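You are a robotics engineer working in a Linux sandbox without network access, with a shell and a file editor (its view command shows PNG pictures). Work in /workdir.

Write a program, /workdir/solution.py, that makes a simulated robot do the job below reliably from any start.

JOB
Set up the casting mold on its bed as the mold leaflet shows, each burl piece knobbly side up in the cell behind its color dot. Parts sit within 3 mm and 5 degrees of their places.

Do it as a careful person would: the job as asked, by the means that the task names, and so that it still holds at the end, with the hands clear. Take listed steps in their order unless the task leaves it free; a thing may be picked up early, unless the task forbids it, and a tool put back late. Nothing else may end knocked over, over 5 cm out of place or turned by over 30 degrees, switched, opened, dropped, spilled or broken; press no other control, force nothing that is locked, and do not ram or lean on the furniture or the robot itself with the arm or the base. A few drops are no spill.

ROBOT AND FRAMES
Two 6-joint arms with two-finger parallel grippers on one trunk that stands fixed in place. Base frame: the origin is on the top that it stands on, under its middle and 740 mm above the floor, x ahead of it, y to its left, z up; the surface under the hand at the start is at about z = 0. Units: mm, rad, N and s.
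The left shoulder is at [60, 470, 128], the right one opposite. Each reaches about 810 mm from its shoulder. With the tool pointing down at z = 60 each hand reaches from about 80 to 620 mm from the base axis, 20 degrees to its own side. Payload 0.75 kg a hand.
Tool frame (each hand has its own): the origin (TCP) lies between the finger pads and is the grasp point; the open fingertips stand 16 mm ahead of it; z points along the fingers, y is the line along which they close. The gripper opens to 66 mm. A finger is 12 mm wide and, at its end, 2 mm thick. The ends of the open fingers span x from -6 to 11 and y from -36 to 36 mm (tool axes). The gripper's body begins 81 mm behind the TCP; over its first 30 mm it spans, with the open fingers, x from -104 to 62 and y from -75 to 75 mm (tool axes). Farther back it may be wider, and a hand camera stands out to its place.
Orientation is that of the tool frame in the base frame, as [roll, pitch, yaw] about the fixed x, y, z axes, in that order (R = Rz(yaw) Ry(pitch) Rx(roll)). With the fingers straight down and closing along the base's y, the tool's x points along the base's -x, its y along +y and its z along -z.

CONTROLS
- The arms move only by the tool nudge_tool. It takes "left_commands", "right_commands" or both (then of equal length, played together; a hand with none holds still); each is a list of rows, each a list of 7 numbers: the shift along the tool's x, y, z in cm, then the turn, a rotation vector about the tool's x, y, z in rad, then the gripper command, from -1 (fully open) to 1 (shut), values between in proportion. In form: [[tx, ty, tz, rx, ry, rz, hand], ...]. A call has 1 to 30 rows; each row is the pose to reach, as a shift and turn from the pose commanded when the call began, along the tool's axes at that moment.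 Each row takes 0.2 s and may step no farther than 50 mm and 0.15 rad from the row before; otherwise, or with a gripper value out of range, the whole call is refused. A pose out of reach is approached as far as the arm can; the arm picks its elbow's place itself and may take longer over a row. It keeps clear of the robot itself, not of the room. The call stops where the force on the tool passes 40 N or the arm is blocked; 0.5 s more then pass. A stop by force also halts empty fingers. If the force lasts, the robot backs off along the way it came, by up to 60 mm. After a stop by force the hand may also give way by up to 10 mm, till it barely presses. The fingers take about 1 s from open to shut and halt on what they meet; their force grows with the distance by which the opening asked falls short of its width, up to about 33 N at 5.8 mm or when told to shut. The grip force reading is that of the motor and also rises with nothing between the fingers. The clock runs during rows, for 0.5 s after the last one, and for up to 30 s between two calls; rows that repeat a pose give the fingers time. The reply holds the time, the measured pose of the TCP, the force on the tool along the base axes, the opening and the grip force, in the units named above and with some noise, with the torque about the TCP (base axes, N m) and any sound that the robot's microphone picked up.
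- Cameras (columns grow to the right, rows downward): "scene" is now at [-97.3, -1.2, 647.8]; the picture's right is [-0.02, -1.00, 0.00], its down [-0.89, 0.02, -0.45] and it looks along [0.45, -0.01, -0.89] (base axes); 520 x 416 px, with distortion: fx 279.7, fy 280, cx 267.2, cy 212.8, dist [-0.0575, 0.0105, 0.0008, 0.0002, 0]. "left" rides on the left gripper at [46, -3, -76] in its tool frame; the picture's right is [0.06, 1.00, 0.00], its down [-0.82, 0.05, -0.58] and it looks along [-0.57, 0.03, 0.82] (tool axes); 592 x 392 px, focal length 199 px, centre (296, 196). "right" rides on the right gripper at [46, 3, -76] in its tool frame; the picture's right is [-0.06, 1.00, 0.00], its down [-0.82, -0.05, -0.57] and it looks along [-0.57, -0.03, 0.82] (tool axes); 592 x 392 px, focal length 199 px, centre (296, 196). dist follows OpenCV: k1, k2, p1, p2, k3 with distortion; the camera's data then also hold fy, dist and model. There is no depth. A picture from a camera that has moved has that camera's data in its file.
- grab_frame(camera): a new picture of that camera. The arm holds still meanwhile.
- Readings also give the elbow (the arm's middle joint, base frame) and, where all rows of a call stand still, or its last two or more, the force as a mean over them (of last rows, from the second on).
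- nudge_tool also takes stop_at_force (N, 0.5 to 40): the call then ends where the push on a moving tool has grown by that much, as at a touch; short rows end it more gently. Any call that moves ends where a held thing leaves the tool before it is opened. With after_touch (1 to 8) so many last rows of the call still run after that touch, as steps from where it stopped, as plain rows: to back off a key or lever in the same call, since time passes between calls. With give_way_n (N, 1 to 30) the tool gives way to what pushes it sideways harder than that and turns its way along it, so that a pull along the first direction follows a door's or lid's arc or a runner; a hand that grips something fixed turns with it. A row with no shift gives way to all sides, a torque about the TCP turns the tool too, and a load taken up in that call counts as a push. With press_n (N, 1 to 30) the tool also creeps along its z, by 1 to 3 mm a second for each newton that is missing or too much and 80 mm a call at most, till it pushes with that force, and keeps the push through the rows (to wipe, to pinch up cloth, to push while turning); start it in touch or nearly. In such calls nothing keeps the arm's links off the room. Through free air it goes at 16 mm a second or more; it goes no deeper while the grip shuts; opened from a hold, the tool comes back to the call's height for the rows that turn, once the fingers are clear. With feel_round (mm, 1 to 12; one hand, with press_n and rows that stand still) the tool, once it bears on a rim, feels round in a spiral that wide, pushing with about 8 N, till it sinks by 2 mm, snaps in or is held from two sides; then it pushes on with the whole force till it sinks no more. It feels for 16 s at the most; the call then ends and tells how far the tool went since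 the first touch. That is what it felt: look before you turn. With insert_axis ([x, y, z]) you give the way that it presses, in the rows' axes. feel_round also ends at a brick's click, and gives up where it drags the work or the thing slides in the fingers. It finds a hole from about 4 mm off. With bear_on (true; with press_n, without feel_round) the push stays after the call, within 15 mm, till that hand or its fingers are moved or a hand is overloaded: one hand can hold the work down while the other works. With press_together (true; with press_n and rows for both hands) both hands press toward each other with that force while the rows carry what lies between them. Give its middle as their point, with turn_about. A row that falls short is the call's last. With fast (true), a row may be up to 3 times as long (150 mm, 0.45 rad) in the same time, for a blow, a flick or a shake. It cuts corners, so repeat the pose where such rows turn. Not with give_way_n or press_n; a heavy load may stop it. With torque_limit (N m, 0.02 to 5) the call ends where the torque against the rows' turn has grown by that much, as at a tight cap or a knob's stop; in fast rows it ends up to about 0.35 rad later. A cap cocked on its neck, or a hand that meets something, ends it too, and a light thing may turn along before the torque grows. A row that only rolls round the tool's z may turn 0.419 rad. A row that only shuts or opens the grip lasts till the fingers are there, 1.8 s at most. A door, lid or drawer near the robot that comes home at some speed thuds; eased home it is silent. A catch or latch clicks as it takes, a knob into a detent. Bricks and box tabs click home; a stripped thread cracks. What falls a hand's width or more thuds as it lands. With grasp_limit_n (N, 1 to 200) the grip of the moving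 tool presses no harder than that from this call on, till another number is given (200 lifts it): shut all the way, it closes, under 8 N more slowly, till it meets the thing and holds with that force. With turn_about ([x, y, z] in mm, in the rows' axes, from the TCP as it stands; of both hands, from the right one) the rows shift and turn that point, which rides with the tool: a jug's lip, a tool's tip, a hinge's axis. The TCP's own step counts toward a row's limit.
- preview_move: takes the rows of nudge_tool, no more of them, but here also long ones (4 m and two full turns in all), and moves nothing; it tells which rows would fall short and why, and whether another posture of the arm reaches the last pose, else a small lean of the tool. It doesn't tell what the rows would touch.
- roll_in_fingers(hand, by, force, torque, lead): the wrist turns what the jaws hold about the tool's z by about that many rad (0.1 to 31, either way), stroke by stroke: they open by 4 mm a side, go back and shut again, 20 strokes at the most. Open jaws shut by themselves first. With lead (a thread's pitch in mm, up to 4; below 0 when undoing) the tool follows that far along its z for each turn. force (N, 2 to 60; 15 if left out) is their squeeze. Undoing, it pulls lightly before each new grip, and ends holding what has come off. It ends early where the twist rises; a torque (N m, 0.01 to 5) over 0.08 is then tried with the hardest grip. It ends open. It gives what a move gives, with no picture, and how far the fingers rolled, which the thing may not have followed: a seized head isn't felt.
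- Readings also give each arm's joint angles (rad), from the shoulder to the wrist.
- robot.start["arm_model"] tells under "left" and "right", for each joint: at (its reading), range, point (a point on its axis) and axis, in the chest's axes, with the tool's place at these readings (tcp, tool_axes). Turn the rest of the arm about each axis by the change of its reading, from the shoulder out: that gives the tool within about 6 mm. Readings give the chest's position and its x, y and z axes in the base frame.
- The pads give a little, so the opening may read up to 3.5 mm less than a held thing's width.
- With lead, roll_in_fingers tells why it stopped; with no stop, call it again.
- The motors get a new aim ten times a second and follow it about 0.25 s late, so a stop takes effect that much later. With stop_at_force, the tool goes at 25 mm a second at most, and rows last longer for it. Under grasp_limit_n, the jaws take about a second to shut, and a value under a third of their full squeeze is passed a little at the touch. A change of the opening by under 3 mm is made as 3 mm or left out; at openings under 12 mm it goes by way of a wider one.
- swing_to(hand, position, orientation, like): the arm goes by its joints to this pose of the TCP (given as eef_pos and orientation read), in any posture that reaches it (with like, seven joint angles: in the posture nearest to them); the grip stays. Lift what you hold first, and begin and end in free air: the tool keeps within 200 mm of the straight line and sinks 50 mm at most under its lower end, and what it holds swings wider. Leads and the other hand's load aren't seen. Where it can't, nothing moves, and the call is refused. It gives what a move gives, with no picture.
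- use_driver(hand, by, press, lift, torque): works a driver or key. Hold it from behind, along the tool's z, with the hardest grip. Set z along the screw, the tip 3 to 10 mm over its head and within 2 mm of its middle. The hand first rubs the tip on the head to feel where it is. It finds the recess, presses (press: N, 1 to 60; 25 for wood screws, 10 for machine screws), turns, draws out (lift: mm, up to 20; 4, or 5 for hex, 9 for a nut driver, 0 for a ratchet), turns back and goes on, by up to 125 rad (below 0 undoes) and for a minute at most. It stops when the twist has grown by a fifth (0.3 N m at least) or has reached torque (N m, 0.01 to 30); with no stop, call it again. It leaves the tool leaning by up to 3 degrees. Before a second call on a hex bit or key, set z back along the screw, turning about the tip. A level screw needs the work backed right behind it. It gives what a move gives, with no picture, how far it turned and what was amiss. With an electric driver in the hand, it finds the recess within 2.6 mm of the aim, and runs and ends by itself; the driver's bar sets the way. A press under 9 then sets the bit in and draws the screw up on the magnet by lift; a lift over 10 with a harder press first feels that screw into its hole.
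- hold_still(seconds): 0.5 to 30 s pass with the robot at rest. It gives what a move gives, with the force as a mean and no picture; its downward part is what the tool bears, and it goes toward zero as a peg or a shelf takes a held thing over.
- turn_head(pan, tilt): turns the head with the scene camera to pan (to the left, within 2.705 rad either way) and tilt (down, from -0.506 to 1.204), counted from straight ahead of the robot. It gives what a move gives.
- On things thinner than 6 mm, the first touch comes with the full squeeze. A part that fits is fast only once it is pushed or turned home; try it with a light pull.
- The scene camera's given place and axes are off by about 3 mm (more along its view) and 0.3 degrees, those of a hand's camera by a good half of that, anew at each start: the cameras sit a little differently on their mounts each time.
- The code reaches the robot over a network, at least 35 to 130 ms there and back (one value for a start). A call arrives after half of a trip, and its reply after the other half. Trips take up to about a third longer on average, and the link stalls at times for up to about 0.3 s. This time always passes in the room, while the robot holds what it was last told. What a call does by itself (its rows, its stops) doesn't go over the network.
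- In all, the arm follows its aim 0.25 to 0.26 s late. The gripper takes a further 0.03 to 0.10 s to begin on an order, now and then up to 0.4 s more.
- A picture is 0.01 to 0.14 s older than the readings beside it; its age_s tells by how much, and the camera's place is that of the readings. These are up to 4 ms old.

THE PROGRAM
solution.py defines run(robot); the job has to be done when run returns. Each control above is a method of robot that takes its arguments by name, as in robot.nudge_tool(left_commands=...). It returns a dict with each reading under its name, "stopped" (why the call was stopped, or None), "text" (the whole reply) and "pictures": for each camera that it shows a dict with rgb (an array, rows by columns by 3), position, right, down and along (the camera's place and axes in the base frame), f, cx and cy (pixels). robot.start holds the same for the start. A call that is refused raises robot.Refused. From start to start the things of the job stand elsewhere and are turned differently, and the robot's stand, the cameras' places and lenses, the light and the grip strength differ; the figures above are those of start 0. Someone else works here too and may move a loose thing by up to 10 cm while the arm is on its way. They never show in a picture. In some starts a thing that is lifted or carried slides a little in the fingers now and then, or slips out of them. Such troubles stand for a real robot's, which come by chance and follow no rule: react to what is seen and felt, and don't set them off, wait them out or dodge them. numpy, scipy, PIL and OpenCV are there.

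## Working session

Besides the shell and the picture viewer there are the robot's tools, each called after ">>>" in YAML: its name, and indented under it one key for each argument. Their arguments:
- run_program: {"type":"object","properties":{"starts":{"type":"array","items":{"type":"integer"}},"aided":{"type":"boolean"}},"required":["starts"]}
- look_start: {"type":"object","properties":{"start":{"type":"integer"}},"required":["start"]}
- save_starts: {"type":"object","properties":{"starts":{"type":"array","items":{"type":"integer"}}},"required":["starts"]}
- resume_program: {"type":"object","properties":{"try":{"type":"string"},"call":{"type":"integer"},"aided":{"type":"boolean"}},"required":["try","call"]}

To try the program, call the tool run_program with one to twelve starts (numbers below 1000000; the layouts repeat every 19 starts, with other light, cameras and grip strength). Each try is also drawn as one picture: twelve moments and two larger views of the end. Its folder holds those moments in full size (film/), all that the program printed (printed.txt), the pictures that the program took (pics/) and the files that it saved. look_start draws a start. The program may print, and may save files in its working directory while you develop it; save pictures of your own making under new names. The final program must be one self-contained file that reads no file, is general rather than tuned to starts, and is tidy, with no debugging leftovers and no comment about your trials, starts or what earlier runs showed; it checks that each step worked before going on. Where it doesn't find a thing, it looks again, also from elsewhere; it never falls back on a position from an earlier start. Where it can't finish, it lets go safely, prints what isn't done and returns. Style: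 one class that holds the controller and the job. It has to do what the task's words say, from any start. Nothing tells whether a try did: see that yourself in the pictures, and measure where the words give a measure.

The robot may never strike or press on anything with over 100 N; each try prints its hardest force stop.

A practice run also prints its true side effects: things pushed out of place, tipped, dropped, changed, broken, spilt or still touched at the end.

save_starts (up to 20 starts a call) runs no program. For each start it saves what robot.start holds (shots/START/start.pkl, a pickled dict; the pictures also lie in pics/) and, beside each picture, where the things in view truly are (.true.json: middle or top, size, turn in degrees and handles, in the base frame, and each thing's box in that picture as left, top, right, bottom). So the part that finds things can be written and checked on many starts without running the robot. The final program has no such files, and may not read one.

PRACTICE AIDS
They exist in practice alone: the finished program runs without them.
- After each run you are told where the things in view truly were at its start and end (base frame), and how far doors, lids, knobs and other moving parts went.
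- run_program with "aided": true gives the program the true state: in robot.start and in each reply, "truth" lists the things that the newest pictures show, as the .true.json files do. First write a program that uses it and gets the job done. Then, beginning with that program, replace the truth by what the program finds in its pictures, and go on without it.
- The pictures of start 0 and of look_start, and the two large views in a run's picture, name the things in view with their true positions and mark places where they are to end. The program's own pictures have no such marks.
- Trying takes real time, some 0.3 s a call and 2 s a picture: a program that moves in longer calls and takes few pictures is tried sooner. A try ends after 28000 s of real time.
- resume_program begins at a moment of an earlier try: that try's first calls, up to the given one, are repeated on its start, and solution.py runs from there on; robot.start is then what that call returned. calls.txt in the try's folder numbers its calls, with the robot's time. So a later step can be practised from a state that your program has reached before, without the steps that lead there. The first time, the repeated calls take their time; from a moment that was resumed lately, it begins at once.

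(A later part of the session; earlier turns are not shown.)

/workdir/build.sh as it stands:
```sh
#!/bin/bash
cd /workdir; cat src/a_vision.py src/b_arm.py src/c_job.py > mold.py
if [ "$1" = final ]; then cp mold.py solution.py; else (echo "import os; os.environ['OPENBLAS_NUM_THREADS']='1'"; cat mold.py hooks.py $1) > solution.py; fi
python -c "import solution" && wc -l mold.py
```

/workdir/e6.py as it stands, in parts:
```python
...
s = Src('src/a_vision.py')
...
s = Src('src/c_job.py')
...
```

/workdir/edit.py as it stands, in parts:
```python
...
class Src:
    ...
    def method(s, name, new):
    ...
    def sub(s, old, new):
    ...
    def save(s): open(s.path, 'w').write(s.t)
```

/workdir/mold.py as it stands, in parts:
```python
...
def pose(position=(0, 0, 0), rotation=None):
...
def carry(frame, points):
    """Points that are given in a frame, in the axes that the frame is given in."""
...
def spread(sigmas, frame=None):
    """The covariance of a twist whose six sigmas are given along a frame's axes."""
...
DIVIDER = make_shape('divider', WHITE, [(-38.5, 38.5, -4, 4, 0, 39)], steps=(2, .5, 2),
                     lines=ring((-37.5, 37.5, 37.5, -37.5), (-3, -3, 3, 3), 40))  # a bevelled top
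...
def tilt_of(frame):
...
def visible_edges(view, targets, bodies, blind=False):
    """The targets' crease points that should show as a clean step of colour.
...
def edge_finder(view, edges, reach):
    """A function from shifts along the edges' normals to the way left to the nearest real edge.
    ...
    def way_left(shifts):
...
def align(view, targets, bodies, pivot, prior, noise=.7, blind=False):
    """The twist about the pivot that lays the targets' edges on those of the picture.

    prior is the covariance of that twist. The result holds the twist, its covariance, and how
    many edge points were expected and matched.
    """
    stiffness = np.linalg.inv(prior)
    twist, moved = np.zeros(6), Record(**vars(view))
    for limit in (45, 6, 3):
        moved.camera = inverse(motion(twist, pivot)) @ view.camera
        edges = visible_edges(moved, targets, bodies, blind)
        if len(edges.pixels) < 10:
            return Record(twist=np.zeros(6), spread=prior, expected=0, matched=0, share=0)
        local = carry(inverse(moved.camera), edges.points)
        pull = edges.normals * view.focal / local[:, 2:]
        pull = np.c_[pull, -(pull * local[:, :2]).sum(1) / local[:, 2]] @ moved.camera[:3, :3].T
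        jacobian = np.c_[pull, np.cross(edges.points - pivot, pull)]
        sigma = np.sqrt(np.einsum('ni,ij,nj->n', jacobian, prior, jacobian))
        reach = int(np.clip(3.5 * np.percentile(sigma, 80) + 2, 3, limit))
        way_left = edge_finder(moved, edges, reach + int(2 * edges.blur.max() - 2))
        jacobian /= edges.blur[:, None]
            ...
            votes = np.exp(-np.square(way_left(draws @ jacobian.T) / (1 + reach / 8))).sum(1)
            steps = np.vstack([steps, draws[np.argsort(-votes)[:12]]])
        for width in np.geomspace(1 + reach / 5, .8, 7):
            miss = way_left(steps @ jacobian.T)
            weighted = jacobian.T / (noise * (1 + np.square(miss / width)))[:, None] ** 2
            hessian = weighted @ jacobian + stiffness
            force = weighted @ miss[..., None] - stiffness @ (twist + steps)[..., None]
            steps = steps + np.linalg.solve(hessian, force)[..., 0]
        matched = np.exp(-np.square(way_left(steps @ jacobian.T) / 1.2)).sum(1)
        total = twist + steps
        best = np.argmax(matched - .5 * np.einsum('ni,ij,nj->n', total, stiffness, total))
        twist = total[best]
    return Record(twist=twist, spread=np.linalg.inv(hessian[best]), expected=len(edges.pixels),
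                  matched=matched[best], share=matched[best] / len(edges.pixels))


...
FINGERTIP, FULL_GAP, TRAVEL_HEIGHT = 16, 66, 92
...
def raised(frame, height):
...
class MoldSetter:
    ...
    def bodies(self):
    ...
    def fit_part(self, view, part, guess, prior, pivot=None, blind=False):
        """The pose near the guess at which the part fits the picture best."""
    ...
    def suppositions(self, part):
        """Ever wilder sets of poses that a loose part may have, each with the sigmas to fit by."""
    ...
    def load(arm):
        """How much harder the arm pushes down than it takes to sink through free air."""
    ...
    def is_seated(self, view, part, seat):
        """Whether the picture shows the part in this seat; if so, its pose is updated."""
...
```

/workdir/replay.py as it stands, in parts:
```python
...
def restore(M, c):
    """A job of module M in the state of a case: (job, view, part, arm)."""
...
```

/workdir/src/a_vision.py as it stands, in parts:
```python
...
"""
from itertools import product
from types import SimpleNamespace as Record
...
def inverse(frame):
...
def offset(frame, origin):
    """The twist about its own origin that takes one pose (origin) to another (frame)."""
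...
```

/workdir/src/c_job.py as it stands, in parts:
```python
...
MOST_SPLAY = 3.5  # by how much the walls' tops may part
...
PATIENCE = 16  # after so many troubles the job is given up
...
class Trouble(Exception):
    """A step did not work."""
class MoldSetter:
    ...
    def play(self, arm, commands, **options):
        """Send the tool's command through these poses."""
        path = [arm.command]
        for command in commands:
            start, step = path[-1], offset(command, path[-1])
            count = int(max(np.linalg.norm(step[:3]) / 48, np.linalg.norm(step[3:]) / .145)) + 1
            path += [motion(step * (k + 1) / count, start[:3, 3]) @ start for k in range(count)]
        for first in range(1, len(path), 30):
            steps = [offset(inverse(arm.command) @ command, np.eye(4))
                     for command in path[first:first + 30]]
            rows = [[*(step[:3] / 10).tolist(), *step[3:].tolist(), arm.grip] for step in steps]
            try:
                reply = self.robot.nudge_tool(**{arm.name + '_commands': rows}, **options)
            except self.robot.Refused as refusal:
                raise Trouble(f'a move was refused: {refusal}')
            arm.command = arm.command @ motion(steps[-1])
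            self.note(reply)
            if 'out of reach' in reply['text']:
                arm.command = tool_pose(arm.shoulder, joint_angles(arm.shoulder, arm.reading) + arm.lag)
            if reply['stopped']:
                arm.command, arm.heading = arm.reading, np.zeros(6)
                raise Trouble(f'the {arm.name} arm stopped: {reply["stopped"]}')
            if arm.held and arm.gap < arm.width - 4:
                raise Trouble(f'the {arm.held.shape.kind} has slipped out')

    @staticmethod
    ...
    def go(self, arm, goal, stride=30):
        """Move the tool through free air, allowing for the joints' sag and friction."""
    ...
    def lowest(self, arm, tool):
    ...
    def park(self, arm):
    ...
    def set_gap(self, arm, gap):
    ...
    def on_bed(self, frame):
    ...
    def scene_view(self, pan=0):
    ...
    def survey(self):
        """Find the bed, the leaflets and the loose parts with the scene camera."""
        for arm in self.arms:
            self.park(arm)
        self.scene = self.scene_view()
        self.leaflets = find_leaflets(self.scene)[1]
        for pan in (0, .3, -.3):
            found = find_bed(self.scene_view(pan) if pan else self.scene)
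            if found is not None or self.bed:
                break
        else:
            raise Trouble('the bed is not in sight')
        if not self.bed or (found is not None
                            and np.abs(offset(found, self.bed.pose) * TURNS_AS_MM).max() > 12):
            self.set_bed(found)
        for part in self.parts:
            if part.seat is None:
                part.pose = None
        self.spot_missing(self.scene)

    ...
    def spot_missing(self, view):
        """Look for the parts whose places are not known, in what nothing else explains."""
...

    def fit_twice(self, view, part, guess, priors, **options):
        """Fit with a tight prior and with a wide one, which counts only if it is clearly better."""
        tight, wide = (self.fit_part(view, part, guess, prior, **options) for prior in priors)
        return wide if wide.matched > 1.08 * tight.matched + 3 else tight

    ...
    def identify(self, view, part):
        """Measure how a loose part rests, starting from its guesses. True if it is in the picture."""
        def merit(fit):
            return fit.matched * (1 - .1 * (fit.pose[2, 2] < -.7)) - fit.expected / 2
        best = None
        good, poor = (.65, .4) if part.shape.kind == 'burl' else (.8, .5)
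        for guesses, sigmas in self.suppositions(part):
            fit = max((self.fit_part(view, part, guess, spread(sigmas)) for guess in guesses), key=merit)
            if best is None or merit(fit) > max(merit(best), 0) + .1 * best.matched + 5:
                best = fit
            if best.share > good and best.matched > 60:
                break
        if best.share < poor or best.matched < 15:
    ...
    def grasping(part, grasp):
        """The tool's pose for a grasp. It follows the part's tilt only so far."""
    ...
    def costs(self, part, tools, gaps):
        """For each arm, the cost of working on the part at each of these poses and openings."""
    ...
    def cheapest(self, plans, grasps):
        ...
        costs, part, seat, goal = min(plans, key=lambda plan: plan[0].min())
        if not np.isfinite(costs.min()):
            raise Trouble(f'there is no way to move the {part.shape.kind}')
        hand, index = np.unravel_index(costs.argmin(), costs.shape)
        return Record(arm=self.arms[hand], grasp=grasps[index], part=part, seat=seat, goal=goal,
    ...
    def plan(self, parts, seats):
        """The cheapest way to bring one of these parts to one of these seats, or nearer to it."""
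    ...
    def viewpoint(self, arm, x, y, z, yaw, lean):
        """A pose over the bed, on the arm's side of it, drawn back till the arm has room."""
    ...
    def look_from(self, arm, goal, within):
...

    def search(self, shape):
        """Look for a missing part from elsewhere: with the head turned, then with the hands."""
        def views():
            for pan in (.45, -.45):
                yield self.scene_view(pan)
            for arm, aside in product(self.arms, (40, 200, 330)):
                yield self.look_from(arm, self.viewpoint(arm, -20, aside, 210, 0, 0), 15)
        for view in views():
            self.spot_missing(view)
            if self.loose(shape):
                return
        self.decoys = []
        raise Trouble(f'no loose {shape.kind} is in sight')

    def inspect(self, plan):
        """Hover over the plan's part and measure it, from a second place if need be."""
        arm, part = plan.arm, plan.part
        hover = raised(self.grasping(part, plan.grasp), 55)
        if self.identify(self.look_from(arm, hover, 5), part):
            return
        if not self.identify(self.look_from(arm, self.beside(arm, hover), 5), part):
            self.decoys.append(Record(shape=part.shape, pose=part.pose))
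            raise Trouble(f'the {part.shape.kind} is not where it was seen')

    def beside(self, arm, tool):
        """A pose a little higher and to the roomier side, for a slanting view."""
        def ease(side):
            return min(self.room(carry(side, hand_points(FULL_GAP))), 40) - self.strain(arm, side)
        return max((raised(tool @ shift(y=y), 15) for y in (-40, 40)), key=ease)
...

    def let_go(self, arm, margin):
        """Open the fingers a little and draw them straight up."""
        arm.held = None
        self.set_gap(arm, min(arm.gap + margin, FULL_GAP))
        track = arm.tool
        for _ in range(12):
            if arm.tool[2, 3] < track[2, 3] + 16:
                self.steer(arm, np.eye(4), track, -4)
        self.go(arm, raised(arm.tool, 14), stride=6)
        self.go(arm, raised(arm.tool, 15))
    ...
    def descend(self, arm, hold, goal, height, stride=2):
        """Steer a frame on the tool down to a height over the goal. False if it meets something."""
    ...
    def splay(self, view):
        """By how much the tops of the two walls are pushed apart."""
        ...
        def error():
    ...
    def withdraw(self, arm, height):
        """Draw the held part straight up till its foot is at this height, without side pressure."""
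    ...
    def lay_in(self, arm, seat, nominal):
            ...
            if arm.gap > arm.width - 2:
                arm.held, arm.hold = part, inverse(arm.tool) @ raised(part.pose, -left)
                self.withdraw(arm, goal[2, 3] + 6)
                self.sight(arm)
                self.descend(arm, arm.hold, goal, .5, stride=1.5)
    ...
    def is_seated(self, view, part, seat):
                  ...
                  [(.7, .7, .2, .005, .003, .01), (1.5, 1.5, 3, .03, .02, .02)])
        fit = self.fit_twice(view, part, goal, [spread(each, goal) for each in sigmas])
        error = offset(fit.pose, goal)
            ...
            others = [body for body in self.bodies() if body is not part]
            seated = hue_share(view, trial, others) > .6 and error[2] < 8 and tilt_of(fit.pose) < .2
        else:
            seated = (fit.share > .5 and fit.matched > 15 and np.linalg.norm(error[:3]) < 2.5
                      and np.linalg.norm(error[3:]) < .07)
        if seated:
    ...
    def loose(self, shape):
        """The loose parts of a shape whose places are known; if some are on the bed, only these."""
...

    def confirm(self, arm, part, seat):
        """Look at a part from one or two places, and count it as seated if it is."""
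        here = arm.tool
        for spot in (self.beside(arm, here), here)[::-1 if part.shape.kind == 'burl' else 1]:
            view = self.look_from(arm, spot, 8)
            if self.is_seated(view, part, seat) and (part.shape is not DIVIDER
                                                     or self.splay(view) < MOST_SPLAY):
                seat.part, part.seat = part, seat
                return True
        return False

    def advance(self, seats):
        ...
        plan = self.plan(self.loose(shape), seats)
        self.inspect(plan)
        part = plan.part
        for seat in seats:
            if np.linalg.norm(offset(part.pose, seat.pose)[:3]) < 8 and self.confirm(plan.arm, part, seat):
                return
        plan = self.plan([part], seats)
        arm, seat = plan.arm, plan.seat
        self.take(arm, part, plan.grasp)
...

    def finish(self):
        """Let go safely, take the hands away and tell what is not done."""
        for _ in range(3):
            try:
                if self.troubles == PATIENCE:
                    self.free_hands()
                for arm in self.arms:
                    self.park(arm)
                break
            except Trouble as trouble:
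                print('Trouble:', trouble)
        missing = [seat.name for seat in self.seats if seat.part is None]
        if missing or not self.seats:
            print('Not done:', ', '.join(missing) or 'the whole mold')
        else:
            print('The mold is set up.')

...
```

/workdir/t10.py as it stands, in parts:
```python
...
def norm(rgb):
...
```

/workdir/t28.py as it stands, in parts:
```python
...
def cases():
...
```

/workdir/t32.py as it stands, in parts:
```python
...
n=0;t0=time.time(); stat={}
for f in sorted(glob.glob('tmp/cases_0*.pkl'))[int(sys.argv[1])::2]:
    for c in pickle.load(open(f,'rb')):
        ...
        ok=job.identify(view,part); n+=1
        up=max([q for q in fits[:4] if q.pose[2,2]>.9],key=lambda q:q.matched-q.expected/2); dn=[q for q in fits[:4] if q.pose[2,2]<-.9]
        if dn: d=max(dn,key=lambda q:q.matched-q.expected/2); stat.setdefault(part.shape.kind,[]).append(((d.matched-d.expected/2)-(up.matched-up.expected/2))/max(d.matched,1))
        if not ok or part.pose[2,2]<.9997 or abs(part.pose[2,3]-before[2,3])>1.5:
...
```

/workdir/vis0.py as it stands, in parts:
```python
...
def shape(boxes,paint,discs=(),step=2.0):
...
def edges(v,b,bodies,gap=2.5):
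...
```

```bash
cd /workdir && (python replay.py 023_start3 023_start17 > tmp/r1.txt 2>&1 & python replay.py 023_start2 023_start18 > tmp/r2.txt 2>&1; wait); cat tmp/r1.txt tmp/r2.txt; cat > t34.py <<'E'
"""seat checks: print both fits for all seat cases where the wide fit wins or the verdict is false"""
import sys, glob, pickle, numpy as np, cv2, mold as M, replay
from mold import *
cv2.setNumThreads(1); np.set_printoptions(precision=1,suppress=True,linewidth=200)
n=0
for f in sorted(glob.glob('tmp/cases_01[78]*.pkl')+glob.glob('tmp/cases_02*.pkl'))[int(sys.argv[1])::2]:
    for c in pickle.load(open(f,'rb')):
        if c['what']!='seat': continue
        job,view,part,arm=replay.restore(M,c)
        seat=min([q for q in job.seats if q.shape is part.shape],key=lambda q:np.linalg.norm(q.pose[:3,3]-c['seat'][:3,3]))
        fits=[]; fp=job.fit_part; job.fit_part=lambda *a,**k:(fits.append(fp(*a,**k)),fits[-1])[1]
        n+=1; ok=job.is_seated(view,part,seat)
        if not ok or fits[1].matched>1.08*fits[0].matched+3: print(f[10:-4],c['n'],seat.name,ok,[(f'{q.matched:.0f}/{q.expected}',q.twist*(1,1,1,57,57,57)) for q in fits])
print(n)
E
(python t34.py 0 > tmp/a.txt & python t34.py 1 > tmp/b.txt; wait); sed 's/array//g' tmp/a.txt tmp/b.txt
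```

```text
Trouble: the wall is not as it was seen
Trouble: the divider 1 is not in its seat
Trouble: there is no way to move the divider
Trouble: there is no way to move the divider
Trouble: there is no way to move the divider
Trouble: there is no way to move the divider
Trouble: there is no way to move the divider
Trouble: there is no way to move the divider
Trouble: there is no way to move the divider
Trouble: there is no way to move the divider
Trouble: there is no way to move the divider
Trouble: there is no way to move the divider
Trouble: there is no way to move the divider
Trouble: there is no way to move the divider
Trouble: there is no way to move the divider
Trouble: there is no way to move the divider
Not done: divider 1, blue burl piece, orange burl piece, purple burl piece, left yoke, right yoke
023_start3 replayed 764 of 764
172
Trouble: the burl is not as it was seen
The mold is set up.
023_start17 replayed 955 of 955
169
Trouble: the burl is not as it was seen
The mold is set up.
023_start2 replayed 1067 of 1067
175
The mold is set up.
023_start18 replayed 1003 of 1003
160
017_start1 405 divider 2 True [('57/70', ([-0. ,  1. , -0. , -0.1,  0. ,  0.1])), ('85/100', ([-0. ,  1. , -1.4,  0. ,  0.1,  0.2]))]
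017_start1 529 blue burl piece True [('53/71', ([-0.1, -2.4, -0. , -0. ,  0. ,  3.1])), ('76/91', ([ 0.4, -2.4,  0.1, -5.1, -2.9,  0.2]))]
017_start5 281 divider 4 True [('62/72', ([ 0. , -1.2,  0. ,  0.1,  0. , -0.1])), ('88/104', ([ 0. , -1. ,  0.9,  0.5,  0.4, -0.3]))]
018_start10 823 right yoke True [('127/158', ([ 0.3, -0.2, -0.1,  0.1,  0.1,  0.3])), ('145/171', ([ 0.9,  0.3, -1.9,  0.6, -1.4, -0.1]))]
018_start8 675 orange burl piece True [('45/60', ([-1.5,  0.8,  0. ,  0. , -0. , -0.6])), ('52/62', ([-1.3,  3. , -3.4,  3.2,  3.6, -0. ]))]
020_start0 835 purple burl piece True [('40/54', ([-1.9, -0.6,  0. ,  0. ,  0. ,  2.7])), ('47/53', ([-1.3,  2.1,  5.1,  1.3,  2. ,  1.8]))]
020_start13 380 divider 3 False [('45/74', ([-0. ,  0.8,  0. , -0. ,  0.1, -1.9])), ('72/77', ([-0. ,  2.7, -4.8, -0.8,  1.6, -4.3]))]
020_start13 1006 blue burl piece True [('50/61', ([ 1.5, -0.2,  0. , -0. ,  0. ,  1.4])), ('71/77', ([ 1.4,  0.7,  4.5, -0.3, -0.7,  1.1]))]
023_start17 601 divider 4 False [('44/59', ([-0. , -0.6,  0.1, -0.1,  0.1,  0.7])), ('84/86', ([ 0. ,  0.9,  3.2, -5.3, -0.1, -0.3]))]
023_start17 601 blue burl piece False [('16/21', ([-0.8, -0.1, -0. ,  0. , -0. , -1.9])), ('34/36', ([  1.1,  -0.8,   0.9,   0.8, -11.6,   0.9]))]
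023_start17 605 divider 4 True [('43/45', ([-0. , -0.6,  0. ,  0. ,  0. ,  0.2])), ('76/100', ([-0. , -0.7, -1.3,  0.3, -0. ,  0.4]))]
023_start17 605 blue burl piece True [('24/27', ([-0.2,  2.6,  0. , -0. , -0. ,  4.4])), ('30/33', ([-0.1,  1.7,  1.9, -0.9, -7.7,  1.1]))]
023_start17 954 blue burl piece True [('18/22', ([-0.1, -0.6,  0. ,  0. , -0. , -1.1])), ('32/35', ([ 1.5, -0.9,  1.1,  2.2, -9.5,  0.5]))]
023_start17 954 orange burl piece True [('21/25', ([ 0.1, -1.2,  0. ,  0. , -0. , -5.3])), ('35/39', ([  1. ,  -0.7,   1.1,   0.5, -10.8,   0.1]))]
023_start17 954 purple burl piece True [('23/30', ([-0.2, -1.6,  0. ,  0. , -0. , -5.4])), ('31/37', ([ 0.3, -0.7,  1.2,  0.7, -8.9,  1.1]))]
023_start2 1062 divider 3 False [('14/22', ([-0. ,  0.1, -0. ,  0. , -0. , -0.1])), ('15/22', ([ 0. , -0. , -0.4,  0.2, -0.1, -0.1]))]
023_start2 1062 purple burl piece True [('14/19', ([ 0.9, -2. ,  0. ,  0. , -0. ,  0.4])), ('27/29', ([ 1.9, -2.4,  2.4, -1.3, -7.6,  0.5]))]
137
017_start7 328 divider 3 True [('63/72', ([-0. , -0.2,  0. ,  0. ,  0. ,  0. ])), ('98/113', ([-0. , -0.1,  0.2,  0.2,  0.6, -0.1]))]
017_start7 631 purple burl piece True [('53/61', ([-1.8, -2.7,  0. ,  0. , -0. , -1.4])), ('91/96', ([-1.6, -3.1,  3.5, -6.1, -3.1, -0.8]))]
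017_start7 829 right yoke True [('99/146', ([-0.1,  0.3,  0. , -0. , -0.3, -0.3])), ('127/166', ([ 0.7, -0.1,  1.6, -1.1, -1.6, -0.6]))]
020_start12 711 purple burl piece True [('43/57', ([-1.1,  2.3,  0. ,  0. , -0. ,  1.9])), ('55/59', ([-1. ,  0.9,  4.1,  3.2, -3.3,  0.4]))]
020_start16 735 blue burl piece True [('40/53', ([ 0.3,  2.3,  0. , -0. , -0. ,  2.5])), ('49/59', ([ 0.6,  0.2,  3.4, -2.1, -2.1,  1.9]))]
023_start18 694 blue burl piece True [('39/53', ([-0.1,  0.8,  0. , -0. , -0. ,  3. ])), ('45/55', ([ 0.5, -0.9,  3.3, -1.3, -2. ,  2.8]))]
023_start18 1002 purple burl piece True [('16/22', ([ 0.3, -0.2,  0. ,  0. , -0. , -0.1])), ('34/37', ([  2.3,  -0.6,   0.7,   0.2, -10.9,   2.3]))]
023_start3 387 divider 3 True [('58/88', ([-0. ,  0.1,  0.1, -1. , -0. , -0.2])), ('85/87', ([ 0. , -0.8,  0.2,  0.8,  0. , -0.1]))]
023_start3 609 divider 1 False [('66/89', ([ 0. , -1.4, -0. , -0.2, -0. , -0.1])), ('76/88', ([ 0. , -3. , -5.8,  1.3, -0.1,  0.2]))]
023_start3 612 divider 1 False [('69/82', ([ 0., -1., -0., -0., -0.,  0.])), ('87/102', ([ 0. , -0.8, -3.2, -0.4, -0.3,  0.1]))]
023_start3 681 divider 3 True [('26/37', ([ 0. , -0.3, -0. , -0.1, -0. , -0.1])), ('33/41', ([ 0. , -1.5, -1.6,  1.2, -0.5, -0.5]))]
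023_start3 725 divider 3 True [('25/36', ([ 0. , -0.4, -0. , -0.1, -0. , -0.2])), ('30/38', ([ 0. , -1.6, -1.6,  1.1, -0.6, -0.8]))]
023_start3 747 divider 3 True [('26/37', ([ 0. , -0.4, -0. , -0.1, -0. , -0.2])), ('32/40', ([ 0. , -1.6, -1.7,  1.2, -0.6, -0.7]))]
023_start3 758 near wall True [('185/200', ([-0.2, -0.6, -0.1,  0. , -0.3, -0. ])), ('261/284', ([-0.1, -0.6, -0.1,  0.2, -0.6, -0. ]))]
176
```

```bash
cd /workdir && cat > t35.py <<'E'
"""wall flip margins with several merits"""
import sys, glob, pickle, time, numpy as np, cv2, mold as M, replay
from mold import *
cv2.setNumThreads(1); np.set_printoptions(precision=2,suppress=True,linewidth=200)
def detail(job,view,part,p):
    trial=Record(shape=part.shape,pose=p); others=[b for b in job.bodies() if b is not part]
    e=visible_edges(view,[trial],[trial]+others)
    if len(e.pixels)<10: return np.zeros(6)
    m=np.exp(-np.square(edge_finder(view,e,3)(np.zeros((1,len(e.pixels))))/1.2))[0]
    dens=np.exp(-np.square(cdist(e.pixels,e.pixels)/2)).sum(1); w=1/dens
    return np.array([m.sum(),len(m),(m*w).sum(),w.sum()])
for f in sorted(glob.glob('tmp/cases_0*.pkl'))[int(sys.argv[1])::2]:
    for c in pickle.load(open(f,'rb')):
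        if c['what']!='id' or c['index']>1: continue
        job,view,part,arm=replay.restore(M,c); job.scene=Record(camera=pose((-97,0,648)))
        guesses,sig=next(job.suppositions(part))
        fits=[job.fit_part(view,part,g,spread(sig)) for g in guesses]
        d=np.array([detail(job,view,part,q.pose) for q in fits if q.pose[2,2]>.9])
        if len(d)!=2: continue
        a=d[:,0]-d[:,1]/2; b=d[:,2]-d[:,3]/2; s=d[:,2]/d[:,3]; cc=d[:,2]-d[:,3]*.75
        k=np.sign(s[0]-s[1])
        print(f[10:-4],c['n'],'plain %.2f weighted %.2f w75 %.2f share %.2f'%(k*(a[0]-a[1])/d[:,0].max(),k*(b[0]-b[1])/d[:,2].max(),k*(cc[0]-cc[1])/d[:,2].max(),k*(s[0]-s[1])),d.round().astype(int).tolist(), 'flip' if k<0 else '')
E
(python t35.py 0 > tmp/a.txt & python t35.py 1 > tmp/b.txt; wait); cat tmp/a.txt tmp/b.txt | sort -k10 -n | head -24; cat tmp/a.txt tmp/b.txt | wc -l; grep 023_start3 tmp/a.txt tmp/b.txt
```

```text
012_start4 365 plain -0.28 weighted 0.07 w75 0.02 share 0.03 [[53, 244, 43, 153], [47, 201, 36, 145]] 
012_start4 371 plain -0.20 weighted 0.08 w75 0.03 share 0.04 [[55, 234, 44, 149], [47, 196, 36, 140]] 
013_start4 647 plain 0.06 weighted 0.06 w75 0.05 share 0.04 [[118, 150, 85, 107], [124, 148, 92, 110]] flip
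013_start4 649 plain 0.09 weighted 0.11 w75 0.09 share 0.07 [[150, 172, 115, 127], [127, 152, 96, 116]] 
023_start17 115 plain 0.16 weighted 0.13 w75 0.13 share 0.12 [[201, 222, 119, 134], [165, 214, 103, 133]] 
010_start1 94 plain 0.20 weighted 0.15 w75 0.15 share 0.13 [[189, 233, 144, 174], [165, 259, 122, 173]] 
010_start4 361 plain 0.14 weighted 0.15 w75 0.16 share 0.14 [[117, 152, 80, 104], [136, 150, 93, 102]] flip
020_start13 122 plain 0.13 weighted 0.17 w75 0.17 share 0.14 [[144, 213, 95, 136], [157, 199, 115, 136]] flip
020_start14 38 plain 0.19 weighted 0.16 w75 0.16 share 0.14 [[114, 159, 79, 103], [133, 147, 92, 102]] flip
017_start1 113 plain 0.22 weighted 0.17 w75 0.18 share 0.15 [[198, 234, 164, 186], [171, 266, 137, 188]] 
018_start10 39 plain 0.18 weighted 0.15 w75 0.16 share 0.15 [[143, 196, 95, 121], [162, 177, 110, 118]] flip
018_start9 165 plain 0.16 weighted 0.16 w75 0.16 share 0.15 [[138, 189, 97, 125], [157, 175, 114, 123]] flip
020_start14 120 plain 0.17 weighted 0.17 w75 0.16 share 0.15 [[150, 171, 123, 137], [126, 174, 102, 136]] 
020_start14 122 plain 0.17 weighted 0.16 w75 0.16 share 0.15 [[151, 169, 126, 138], [128, 174, 105, 138]] 
023_start17 113 plain 0.18 weighted 0.16 w75 0.16 share 0.15 [[200, 216, 118, 128], [159, 206, 99, 128]] 
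023_start2 118 plain 0.18 weighted 0.17 w75 0.17 share 0.15 [[134, 188, 90, 119], [160, 181, 108, 120]] flip
010_start1 96 plain 0.25 weighted 0.18 w75 0.18 share 0.16 [[193, 227, 160, 182], [159, 257, 132, 183]] 
014_start4 139 plain 0.23 weighted 0.18 w75 0.19 share 0.16 [[103, 162, 71, 104], [123, 146, 86, 102]] flip
015_start4 42 plain 0.18 weighted 0.17 w75 0.18 share 0.16 [[161, 178, 118, 127], [139, 191, 98, 128]] 
017_start4 104 plain 0.24 weighted 0.19 w75 0.19 share 0.16 [[104, 163, 72, 104], [126, 147, 87, 102]] flip
018_start10 44 plain 0.18 weighted 0.17 w75 0.17 share 0.16 [[163, 180, 112, 122], [137, 185, 94, 123]] 
018_start11 38 plain 0.16 weighted 0.16 w75 0.17 share 0.16 [[137, 147, 94, 101], [116, 149, 79, 102]] 
018_start9 138 plain 0.23 weighted 0.17 w75 0.17 share 0.16 [[136, 204, 96, 125], [160, 179, 114, 124]] flip
010_start4 42 plain 0.22 weighted 0.18 w75 0.18 share 0.17 [[159, 178, 114, 124], [136, 202, 95, 127]] 
112
tmp/b.txt:023_start3 38 plain 0.27 weighted 0.21 w75 0.21 share 0.20 [[141, 199, 103, 136], [201, 210, 128, 134]] flip
tmp/b.txt:023_start3 42 plain -0.01 weighted 0.20 w75 0.21 share 0.19 [[276, 302, 136, 147], [312, 371, 111, 151]] 
tmp/b.txt:023_start3 49 plain 0.15 weighted 0.19 w75 0.19 share 0.17 [[155, 209, 102, 136], [177, 201, 126, 137]] flip
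tmp/b.txt:023_start3 54 plain 0.27 weighted 0.21 w75 0.21 share 0.20 [[197, 205, 136, 141], [140, 196, 107, 141]] 
tmp/b.txt:023_start3 132 plain 0.30 weighted 0.25 w75 0.25 share 0.24 [[130, 208, 91, 130], [167, 181, 119, 127]] flip
tmp/b.txt:023_start3 136 plain 0.28 weighted 0.25 w75 0.24 share 0.23 [[357, 382, 131, 141], [203, 277, 95, 135]] 
```

```bash
cd /workdir && cat t28.py; echo -----; cat t31.py | head -40; ls t29.py t30.py; cat t29.py | head -40
```

```text
"""falls: spot in the scene picture, then identify in the hand views"""
import sys, pickle, numpy as np, cv2, mold as M, t27, time
cv2.setNumThreads(1)
def cases():
    import os
    if os.path.exists('tmp/fallcases.pkl'): return pickle.load(open('tmp/fallcases.pkl','rb'))
    out=[]
    for run in ('021_start8','021_start10','021_start16'):
        st,log=pickle.load(open(f'runs/{run}/log.pkl','rb'))
        for d in pickle.load(open(f'runs/{run}/falls.pkl','rb')):
            j=t27.job(log[d['scene']-1][2]['pictures']['scene']); j.survey()
            sh=j.parts[d['index']].shape; c=np.array(d['truth']['centre'])
            cand=[i for i,p in enumerate(j.parts) if p.shape is sh and p.pose is not None]
            i=min(cand,key=lambda i:np.linalg.norm(M.carry(j.parts[i].pose,sh.middle)[:2]-c[:2])) if cand else None
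            out.append(dict(run=run,d=d,index=i,poses=[p.pose for p in j.parts],guesses=i is not None and j.parts[i].guesses,bed=j.bed.pose,
               pics=[next(iter(log[v[0]-1][2]['pictures'].values())) for v in d['views']]))
    pickle.dump(out,open('tmp/fallcases.pkl','wb')); return out
def restore(c,k):
    job=M.MoldSetter.__new__(M.MoldSetter); job.bed=M.Record(shape=M.BED,pose=c['bed']); job.seats=job.make_seats(c['bed']); job.leaflets=[]
    job.parts=[M.Record(shape=s,pose=p,guesses=[],seat=None) for s,p in zip([M.WALL]*2+[M.DIVIDER]*4+M.BURLS+[M.YOKE]*2,c['poses'])]
    view=M.make_view(c['pics'][k]); v=c['d']['views'][k]; view.camera=v[1].copy(); view.clear=np.float32(v[2])
    part=job.parts[c['index']]; part.guesses=list(c['guesses']); return job,view,part
if __name__=='__main__':
    for c in cases():
        t=c['d']['truth']; 
        if c['index'] is None: print(c['run'],t['name'],'none'); continue
        sh=restore(c,0)[2].shape
        print(c['run'][4:],c['d']['views'][0][0],sh.kind,'z',t['centre'][2],'tilt',t['tilt'],[('ULLEED'[[r is M.rest_of(g) for r in M.RESTS].index(True)],(M.carry(g,sh.middle)-t['centre']).round().astype(int).tolist()) for g in c['guesses']])
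-----
import pickle, numpy as np, sys, mold as M
H=sorted(pickle.load(open('tmp/hyp0.pkl','rb'))+pickle.load(open('tmp/hyp1.pkl','rb')),key=lambda h:(h['kind'],h['name']))
def d(h,r):
    e=M.carry(r['pose'],h['middle'])-h['truth']['centre']
    return f"s{r['stage']} {r['m']:.0f}/{r['e']} h{r['hue']:.1f} e{np.linalg.norm(e):.0f} t{np.degrees(np.arccos(np.clip(r['pose'][2,2],-1,1))):.0f} y{np.degrees(np.arctan2(r['pose'][1,2],r['pose'][0,2])):.0f}"
for h in H:
    if h['kind'] not in sys.argv[1:]: continue
    sc=lambda r:r['m']-.5*r['e']
    print(h['kind'][0],h['name'],'t',h['truth']['tilt'],'|',' | '.join(d(h,max((r for r in h['res'] if r['stage']==s),key=sc)) for s in range(3) if any(r['stage']==s for r in h['res'])), '|| 2nd', d(h,sorted((r for r in h['res'] if r['stage']==0),key=sc)[-2]))
t29.py
t30.py
import sys, numpy as np, cv2, mold as M, t28
ims=[]
for c in t28.cases():
    t=c['d']['truth']
    if sys.argv[1] not in t['name']: continue
    for k in (0,1)[:int(sys.argv[2])]:
        job,view,part=t28.restore(c,k); u=M.project(view,np.array(t['centre']))[0].astype(int); r=int(sys.argv[3])
        im=cv2.copyMakeBorder(view.image.clip(0,255).astype(np.uint8),r,r,r,r,0)[u[1]:u[1]+2*r,u[0]:u[0]+2*r,::-1]
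        im=cv2.resize(im,(300,300),interpolation=cv2.INTER_CUBIC); cv2.putText(im,f"{c['run'][9:]}/{c['d']['views'][0][0]} z{t['centre'][2]:.0f} t{t['tilt']}",(3,14),0,.5,(0,255,255)); ims.append(im)
while len(ims)%4: ims.append(ims[0]*0)
cv2.imwrite('tmp/z.png',np.vstack([np.hstack(ims[k:k+4]) for k in range(0,len(ims),4)]))
```

```bash
cd /workdir && cat > t36.py <<'E'
"""identify on the fall cases: centre error and tilt against the truth"""
import sys, numpy as np, cv2, mold as M, t28
from mold import *
out=[]
for c in t28.cases()[int(sys.argv[1])::2]:
    if c['index'] is None: continue
    t=c['d']['truth']; job,view,part=t28.restore(c,0); job.scene=Record(camera=pose((-97,0,648)))
    ok=job.identify(view,part); e=np.linalg.norm(carry(part.pose,part.shape.middle)-t['centre']); tilt=np.degrees(np.arccos(np.clip(part.pose[2,2],-1,1)))
    bad=not ok or e>4 or abs(tilt-t['tilt'])>10 and not(part.shape is DIVIDER and abs(180-tilt-t['tilt'])<10)
    print(c['run'][9:],c['d']['views'][0][0],part.shape.kind,ok,'e%.0f t%.0f/%s'%(e,tilt,t['tilt']),'BAD' if bad else '')
E
(python t36.py 0 > tmp/a.txt & python t36.py 1 > tmp/b.txt; wait); cat tmp/a.txt tmp/b.txt | sort > tmp/fall_before.txt; wc -l tmp/fall_before.txt; grep BAD tmp/fall_before.txt
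python - <<'E'
from edit import Src
v=Src('src/a_vision.py')
v.sub('''    prior is the covariance of that twist. The result holds the twist, its covariance, and how
    many edge points were expected and matched.
''','''    prior is the covariance of that twist. The result holds the twist, its covariance, how many
    edge points were expected and matched, and the same for the patches of the picture that they
    lie in (extent and cover).
''')
v.sub('''            return Record(twist=np.zeros(6), spread=prior, expected=0, matched=0, share=0)''',
'''            return Record(twist=np.zeros(6), spread=prior, matched=0, expected=0, share=0,
                          cover=0, extent=0)''')
v.sub('''        matched = np.exp(-np.square(way_left(steps @ jacobian.T) / 1.2)).sum(1)
        total = twist + steps
        best = np.argmax(matched - .5 * np.einsum('ni,ij,nj->n', total, stiffness, total))
        twist = total[best]
    return Record(twist=twist, spread=np.linalg.inv(hessian[best]), expected=len(edges.pixels),
                  matched=matched[best], share=matched[best] / len(edges.pixels))''',
'''        hits = np.exp(-np.square(way_left(steps @ jacobian.T) / 1.2))
        total = twist + steps
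        best = np.argmax(hits.sum(1) - .5 * np.einsum('ni,ij,nj->n', total, stiffness, total))
        twist, hits = total[best], hits[best]
    _, patch, crowd = np.unique(edges.pixels // 4 @ (1, 1000), return_inverse=True, return_counts=True)
    return Record(twist=twist, spread=np.linalg.inv(hessian[best]), matched=hits.sum(),
                  expected=len(hits), share=hits.mean(), cover=hits @ (1 / crowd[patch]),
                  extent=len(crowd))''')
v.save()
j=Src('src/c_job.py')
j.sub("return fit.matched * (1 - .1 * (fit.pose[2, 2] < -.7)) - fit.expected / 2","return fit.cover * (1 - .1 * (fit.pose[2, 2] < -.7)) - fit.extent / 2")
j.sub("max(merit(best), 0) + .1 * best.matched + 5","max(merit(best), 0) + .1 * best.cover + 4")
j.save()
E
./build.sh; (python t36.py 0 > tmp/a.txt & python t36.py 1 > tmp/b.txt; wait); cat tmp/a.txt tmp/b.txt | sort > tmp/fall_after.txt; echo; grep BAD tmp/fall_after.txt
```

```text
28 tmp/fall_before.txt
10 137 divider True e5 t1/0 BAD
16 136 divider True e5 t35/45 BAD
16 169 divider True e19 t90/90 BAD
16 220 divider True e5 t56/60 BAD
16 280 burl True e5 t0/0 BAD
16 309 burl True e5 t90/90 BAD
16 341 yoke True e7 t89/90 BAD
16 370 yoke True e6 t0/0 BAD
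8 166 divider True e13 t79/114 BAD
8 355 yoke True e5 t89/90 BAD
8 385 yoke True e10 t91/90 BAD
1639 mold.py

10 137 divider True e5 t1/0 BAD
16 136 divider True e5 t35/45 BAD
16 169 divider True e19 t90/90 BAD
16 220 divider True e5 t56/60 BAD
16 280 burl True e5 t0/0 BAD
16 309 burl True e5 t90/90 BAD
16 341 yoke True e4 t90/90 BAD
16 370 yoke True e6 t0/0 BAD
8 166 divider True e5 t67/114 BAD
```

```bash
cd /workdir && sed -i 's/key=lambda q:q.matched-q.expected\/2/key=lambda q:q.cover-q.extent\/2/g; s/((d.matched-d.expected\/2)-(up.matched-up.expected\/2))\/max(d.matched,1)/((d.cover-d.extent\/2)-(up.cover-up.extent\/2))\/max(d.cover,1)/' t32.py && (python t32.py 0 > tmp/a.txt & python t32.py 1 > tmp/b.txt; wait); cat tmp/a.txt tmp/b.txt
```

```text
012_start4 365 wall True 52/242 -> 160/199 [-24.5  -0.1   7.4   0.3  89.1  -0.6] z 21.5
012_start4 371 wall True 55/236 -> 149/161 [ 23.8  -1.1   7.   -0.1 -88.8  -0.6] z 21.1
023_start17 594 burl False 0/87 -> 0/110 [0. 0. 0. 0. 0. 0.] z -0.1
023_start2 804 burl False 0/82 -> 0/82 [0. 0. 0. 0. 0. 0.] z -0.1
252 cases 50.38783359527588 {'wall': [0.01, 0.02, 0.03, 0.04], 'burl': [-0.05, -0.04, -0.03, 0.0], 'yoke': [-0.63, -0.63, -0.63, -0.62]}
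020_start14 626 burl False 0/82 -> 0/82 [0. 0. 0. 0. 0. 0.] z -0.1
020_start16 743 burl True 85/110 -> 85/110 [ 0.4  0.1 -4.1 -1.   1.4  2.9] z -4.2
023_start18 698 burl True 99/110 -> 99/110 [-0.4 -1.7 -2.7 -0.2  0.2 -0.4] z -2.7
023_start18 704 burl True 95/110 -> 95/110 [ 0.8  1.   3.  -0.1 -0.1 -0.2] z 0.3
247 cases 48.01927328109741 {'wall': [0.01, 0.01, 0.01, 0.01], 'burl': [-0.05, -0.05, -0.04, 0.0], 'yoke': [-0.59, -0.58, -0.53, -0.44]}
```

```bash
cd /workdir && grep -nE "ident burl|RECOVER|plan burl|survey" runs/023_start17/dbg.txt | cut -c1-260 | head -12; grep -nE "ident burl|RECOVER|plan burl|survey" runs/023_start2/dbg.txt | cut -c1-260 | tail -12
```

```text
1:[4 7s] survey [ 314.85 -104.08] [('wall', ([165, 18, 23], 1)), ('wall', ([292, 134, 23], 1)), ('divider', ([256, -378, 24], 1)), ('divider', ([271, -336, 24], 1)), ('divider', ([240, -420, 25], 1)), ('divider', ([286, -294, 24], 1)), ('burl', ([424, -328, 15
476:[521 842s] plan burl [ 424. -328.] right blue burl piece cost 20 lean 0 w 58.0 0.1s
478:[524 848s]   ident burl True 8 ['77/82', '72/82', '41/82'] [-2.49  3.81 -0.05  0.03 -0.01  1.3 ] z -0.1 up [-0.01 -0.03 57.3 ]
479:[524 848s] plan burl [ 421. -324.] right blue burl piece cost 20 lean 0 w 58.0 0.1s
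481:[526 850s]   ident burl True 2 ['76/82', '71/82'] [ 0.31 -0.17  0.07  0.01 -0.   -0.13] z 0.0 up [-0.01 -0.03 57.3 ]
540:[587 938s] plan burl [ 477. -378.] right orange burl piece cost 30 lean 0 w 58.0 0.1s
542:[590 943s]   ident burl True 8 ['75/82', '68/82', '48/110'] [-2.84  1.76 -0.06 -0.03  0.    1.5 ] z -0.1 up [ 0.    0.03 57.3 ]
543:[590 943s] plan burl [ 474. -377.] right orange burl piece cost 32 lean -12 w 58.0 0.1s
545:[594 947s]   ident burl False 10 ['0/87', '0/87', '1/110'] [0. 0. 0. 0. 0. 0.] z -0.1 up [ 0.    0.03 57.3 ]
546:[594 947s] RECOVER the burl is not as it was seen
547:[598 954s] survey [ 314.85 -104.08] [('burl', ([424, -318, 15], 1)), ('burl', ([456, -221, 15], 1)), ('yoke', ([367, 228, 20], 1)), ('yoke', ([428, 51, 20], 1))]
559:[605 970s] plan burl [ 424. -318.] right orange burl piece cost 20 lean 0 w 58.0 0.1s
659:[729 1149s] plan burl [ 348. -210.] right orange burl piece cost 48 lean 10 w 58.0 0.1s
661:[731 1150s]   ident burl True 2 ['69/82', '56/82'] [ 0.12 -0.23 -0.03  0.01 -0.01 -0.26] z -0.0 up [-0.03 -0.   57.3 ]
726:[797 1240s] plan burl [ 346. -139.] right purple burl piece cost 35 lean 10 w 58.0 0.1s
728:[800 1244s]   ident burl True 8 ['75/82', '68/82', '48/82'] [-0.78  1.25 -0.11  0.03  0.02 -1.33] z -0.1 up [ 0.02 -0.03 57.3 ]
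729:[800 1244s] plan burl [ 345. -138.] right purple burl piece cost 35 lean 10 w 58.0 0.1s
731:[804 1253s]   ident burl False 10 ['0/81', '0/82', '0/82'] [0. 0. 0. 0. 0. 0.] z -0.1 up [ 0.02 -0.03 57.3 ]
732:[804 1253s] RECOVER the burl is not as it was seen
733:[808 1262s] survey [309.01  52.02] [('burl', ([336, -213, 15], 1)), ('yoke', ([517, 361, 20], 1)), ('yoke', ([312, 279, 20], 1))]
743:[811 1268s] plan burl [ 336. -213.] right purple burl piece cost 37 lean 10 w 58.0 0.1s
745:[815 1276s]   ident burl True 8 ['75/82', '69/82', '47/82'] [-0.46  1.49 -0.07  0.03  0.02 -0.62] z -0.1 up [ 0.02 -0.03 57.3 ]
746:[815 1276s] plan burl [ 335. -211.] right purple burl piece cost 37 lean 10 w 58.0 0.1s
748:[817 1278s]   ident burl True 2 ['74/82', '65/82'] [ 0.19 -0.2  -0.04  0.02  0.01 -0.11] z -0.1 up [ 0.03 -0.05 57.3 ]
```

```bash
cd /workdir && python - <<'E'
from edit import Src
j=Src('src/c_job.py')
j.method('fit_twice','''
    def fit_twice(self, view, part, guess, priors, lowest=-np.inf, **options):
        """Fit with a tight prior and with a wide one, which counts only if it is clearly better."""
        tight, wide = (self.fit_part(view, part, guess, prior, **options) for prior in priors)
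        better = wide.matched > 1.08 * tight.matched + 3 and wide.share > tight.share + .04
        return wide if better and wide.pose[2, 3] > lowest else tight
''')
j.sub("fit = self.fit_twice(view, part, goal, [spread(each, goal) for each in sigmas])",
      "fit = self.fit_twice(view, part, goal, [spread(each, goal) for each in sigmas], goal[2, 3] - 1.5)")
j.sub("error[2] < 8 and tilt_of(fit.pose) < .2","error[2] < 8 and tilt_of(fit.pose) < .3")
j.sub("np.linalg.norm(error[:3]) < 2.5\n","np.linalg.norm(error[:3]) < 3\n")
j.sub('''        for part in self.parts:
            if part.seat is None:
                part.pose = None
        self.spot_missing(self.scene)''','''        for part in self.parts:
            if part.pose is not None and not self.on_bed(part.pose):
                part.pose = None
        self.spot_missing(self.scene)''')
j.sub('''        """Find the bed, the leaflets and the loose parts with the scene camera."""''',
'''        """Find the bed, the leaflets and the loose parts with the scene camera.

        It sees little of what is in the mold, so parts on the bed keep their last poses.
        """''')
j.method('search','''
    def search(self, shape):
        """Look for a missing part from elsewhere: with the hands, and with the head turned."""
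        def views():
            for aside in (40, 200, 330):
                for arm in self.arms:
                    yield self.look_from(arm, self.viewpoint(arm, -20, aside, 210, 0, 0), 15)
                    self.park(arm)
                    if aside == 40:
                        yield self.scene_view(.45 * np.sign(arm.shoulder[1]))
        for view in views():
            self.spot_missing(view)
            if self.loose(shape):
                return
        self.decoys = []
        raise Trouble(f'no loose {shape.kind} is in sight')

    def lose(self, part, why):
        """Forget where a part is, and pass over that place when it is next looked for."""
        self.decoys.append(Record(shape=part.shape, pose=part.pose))
        part.pose = None
        raise Trouble(why)
''')
j.method('inspect','''
    def inspect(self, plan):
        """Hover over the plan's part and measure it, from a second place if need be."""
        arm, part = plan.arm, plan.part
        hover = raised(self.grasping(part, plan.grasp), 55)
        if not np.isfinite(plan.cost):
            arm = min(self.arms, key=lambda arm: np.linalg.norm(arm.shoulder - part.pose[:3, 3]))
            x, y, _ = part.pose[:3, 3] - self.bed.pose[:3, 3]
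            hover = self.viewpoint(arm, x - 30, y * np.sign(arm.shoulder[1]), 110, 0, 0)
        if not (self.identify(self.look_from(arm, hover, 5), part)
                or self.identify(self.look_from(arm, self.beside(arm, hover), 5), part)):
            self.lose(part, f'the {part.shape.kind} is not where it was seen')
        return arm
''')
j.sub('''        if not np.isfinite(costs.min()):
            raise Trouble(f'there is no way to move the {part.shape.kind}')
        hand, index''','''        hand, index''')
j.method('confirm','''
    def confirm(self, arm, part, seat):
        """Look at a part from one or two places. True if it is in this seat."""
        here = arm.tool
        for spot in (self.beside(arm, here), here)[::-1 if part.shape.kind == 'burl' else 1]:
            view = self.look_from(arm, spot, 8)
            if self.is_seated(view, part, seat):
                return True
        return False
''')
j.save()
E
grep -n "def advance" -A32 src/c_job.py | head -5
```

```text
969:    def advance(self, seats):
970-        """Bring a part into one of these seats, or one step nearer to that."""
971-        shape = seats[0].shape
972-        if not self.loose(shape):
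973-            self.search(shape)
```

```bash
cd /workdir && python - <<'E'
from edit import Src
j=Src('src/c_job.py')
j.method('confirm','''
    def confirm(self, arm, part, seat):
        """Look at a part from one or two places, and count it as seated if it is."""
        spots = [self.beside(arm, arm.tool), arm.tool]
        for spot in reversed(spots) if part.shape.kind == 'burl' else spots:
            view = self.look_from(arm, spot, 8)
            if self.is_seated(view, part, seat) and (part.shape is not DIVIDER
                                                     or self.splay(view) < MOST_SPLAY):
                seat.part, part.seat = part, seat
                return True
        return False
''')
j.sub('''        self.inspect(plan)
        part = plan.part
        for seat in seats:
            if np.linalg.norm(offset(part.pose, seat.pose)[:3]) < 8 and self.confirm(plan.arm, part, seat):
                return
        plan = self.plan([part], seats)
''','''        arm, part = self.inspect(plan), plan.part
        for seat in seats:
            if np.linalg.norm(offset(part.pose, seat.pose)[:3]) < 8 and self.confirm(arm, part, seat):
                return
        plan = self.plan([part], seats)
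        if not np.isfinite(plan.cost):
            self.lose(part, f'there is no way to move the {shape.kind}')
''')
j.sub('''        """Hover over the plan's part and measure it, from a second place if need be."""''',
'''        """Hover over the plan's part and measure it, from two places if need be. Gives the arm."""''')
j.sub('''            if arm.held and arm.gap < arm.width - 4:
                arm.held = None
            if not''','''            if arm.held and arm.gap < arm.width - 4:
                arm.held.pose = arm.held = None
            if not''')
j.method('let_go','''
    def let_go(self, arm, margin):
        """Open the fingers a little and draw them straight up."""
        arm.held = None
        self.set_gap(arm, min(arm.gap + margin, FULL_GAP))
        track = arm.tool
        self.go(arm, raised(track, 18), stride=4)
        self.go(arm, raised(track, 45), stride=8)
''')
j.sub('''                arm.held, arm.hold = part, inverse(arm.tool) @ raised(part.pose, -left)
                self.withdraw(arm, goal[2, 3] + 6)
''','''                arm.held, arm.hold = part, inverse(arm.tool) @ raised(part.pose, -left)
                self.go(arm, raised(arm.tool, 8), stride=4)
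''')
j.method('finish','''
    def finish(self):
        """Let go safely, take the hands away and tell what is not done."""
        steps = [self.free_hands] * 2 if self.troubles == PATIENCE else []
        steps += [partial(step, arm) for step in (self.set_down_here, self.park) for arm in self.arms]
        for step in steps:
            try:
                step()
            except Trouble as trouble:
                print('Trouble:', trouble)
        missing = [seat.name for seat in self.seats if seat.part is None]
        if missing or not self.seats:
            print('Not done:', ', '.join(missing) or 'the whole mold')
        else:
            print('The mold is set up.')
''')
j.sub('''    def let_go(self, arm, margin):''','''    def set_down_here(self, arm):
        """As a last resort, lower what is held till it bears on whatever is under it."""
        if arm.held:
            self.descend(arm, np.eye(4), raised(arm.tool, -self.lowest(arm, arm.tool)), 0, stride=4)
            self.let_go(arm, 14)

    def let_go(self, arm, margin):''')
j.save()
v=Src('src/a_vision.py'); v.sub('from itertools import product','from functools import partial\nfrom itertools import product'); v.save()
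E
./build.sh; (python t33.py 0 > tmp/a.txt & python t33.py 1 > tmp/b.txt; wait); cat tmp/a.txt tmp/b.txt | sed 's/array//g' | cut -c1-200; cat fin.py; cat burls.py
```

```text
1655 mold.py
020_start13 380 seat splay 9.1
020_start13 408 held splay 9.8
020_start13 422 held splay 8.5
020_start13 426 held splay 10.0
020_start13 432 held splay 8.7
020_start13 435 held splay 9.8
020_start13 443 held splay 8.8
020_start13 447 held splay 9.8
020_start13 466 held splay 8.7
020_start13 469 held splay 9.8
020_start13 477 held splay 8.8
020_start13 480 held splay 7.2
020_start13 490 held splay 6.5
020_start13 495 held splay 6.2
020_start13 501 held splay 5.9
020_start13 504 held splay 6.3
020_start13 512 held splay 6.3
020_start13 562 held splay 6.8
020_start13 568 held splay 7.1
020_start13 571 held splay 7.1
020_start13 579 held splay 7.1
020_start13 583 held splay 7.2
020_start13 590 held splay 7.2
020_start13 594 held splay 7.7
020_start13 600 held splay 7.1
020_start13 603 held splay 7.0
020_start13 611 held splay 7.2
020_start13 614 held splay 7.0
020_start13 622 held splay 7.1
020_start13 625 held splay 7.1
020_start13 632 held splay 7.2
020_start13 635 held splay 7.1
020_start13 644 held splay 7.0
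020_start13 648 held splay 6.2
020_start13 765 seat splay 6.4
020_start13 838 held splay 7.3
020_start13 844 held splay 7.0
020_start13 848 held splay 7.0
020_start13 933 seat splay 6.9
75 130
020_start12 212 held splay 1.1
020_start16 447 held splay -1.4
020_start16 502 seat splay -1.9
77 86
"""fin.py RUN... : last true places of the parts against their nominal places (aided runs only)"""
import pickle,glob,sys,numpy as np
for pat in sys.argv[1:]:
  for f in sorted(glob.glob(f'runs/{pat}*/log.pkl')):
    st,log=pickle.load(open(f,'rb')); T={}
    for n,k,r in log:
        for t in r.get('truth') or []:
            if 'burl' in t['name']: T[t['name']]=t
    out=[]
    for n,y in (('blue',38),('orange',0),('purple',-38)):
        t=T[n+' burl piece']; c=np.array(t['centre'])
        out.append('(%d %d %d)'%((c[0]-10+25)%50-25,(c[1]-y+25)%50-25,(t['yaw']+180)%180-90))
    print(f[5:16],*out)
"""burls.py RUN... : error at release (part frame: length, cross, z, yaw), wall pushes, and measured landing"""
import sys,glob,re,numpy as np
rows=[]
for pat in sys.argv[1:]:
  for f in sorted(glob.glob(f'runs/{pat}*/dbg.txt')):
    L=open(f).read().split('\n'); rel=None
    for i,l in enumerate(L):
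        if 'WALLS' in l:
            c=[x for x in L[i-4:i] if 'creep' in x][-1]; rel=[float(x) for x in c.split('->')[1].split()[:6]]; w=re.findall(r'\[\s*(-?[\d.]+)\s+-?[\d.]+\s*\]',l)
        if 'SEATED' in l and 'burl' in l and rel:
            e=[float(x) for x in l[l.rfind('[')+1:l.rfind(']')].split()]
            print(f[5:16],l.split()[3][0],'rel %5.1f %5.1f z%5.1f yaw%5.1f'%(rel[0],rel[1],rel[2],rel[5]),'| land %5.1f %5.1f yaw%5.1f'%(e[0],e[1],e[5]),'| walls',*w); rows.append(rel+e); rel=None
r=np.array(rows); print('rms release',r[:,[0,1]].std(0),'land',np.sqrt((r[:,[6,7]]**2).mean(0)),'corr',np.corrcoef(r[:,0],r[:,6])[0,1],np.corrcoef(r[:,1],r[:,7])[0,1])
```

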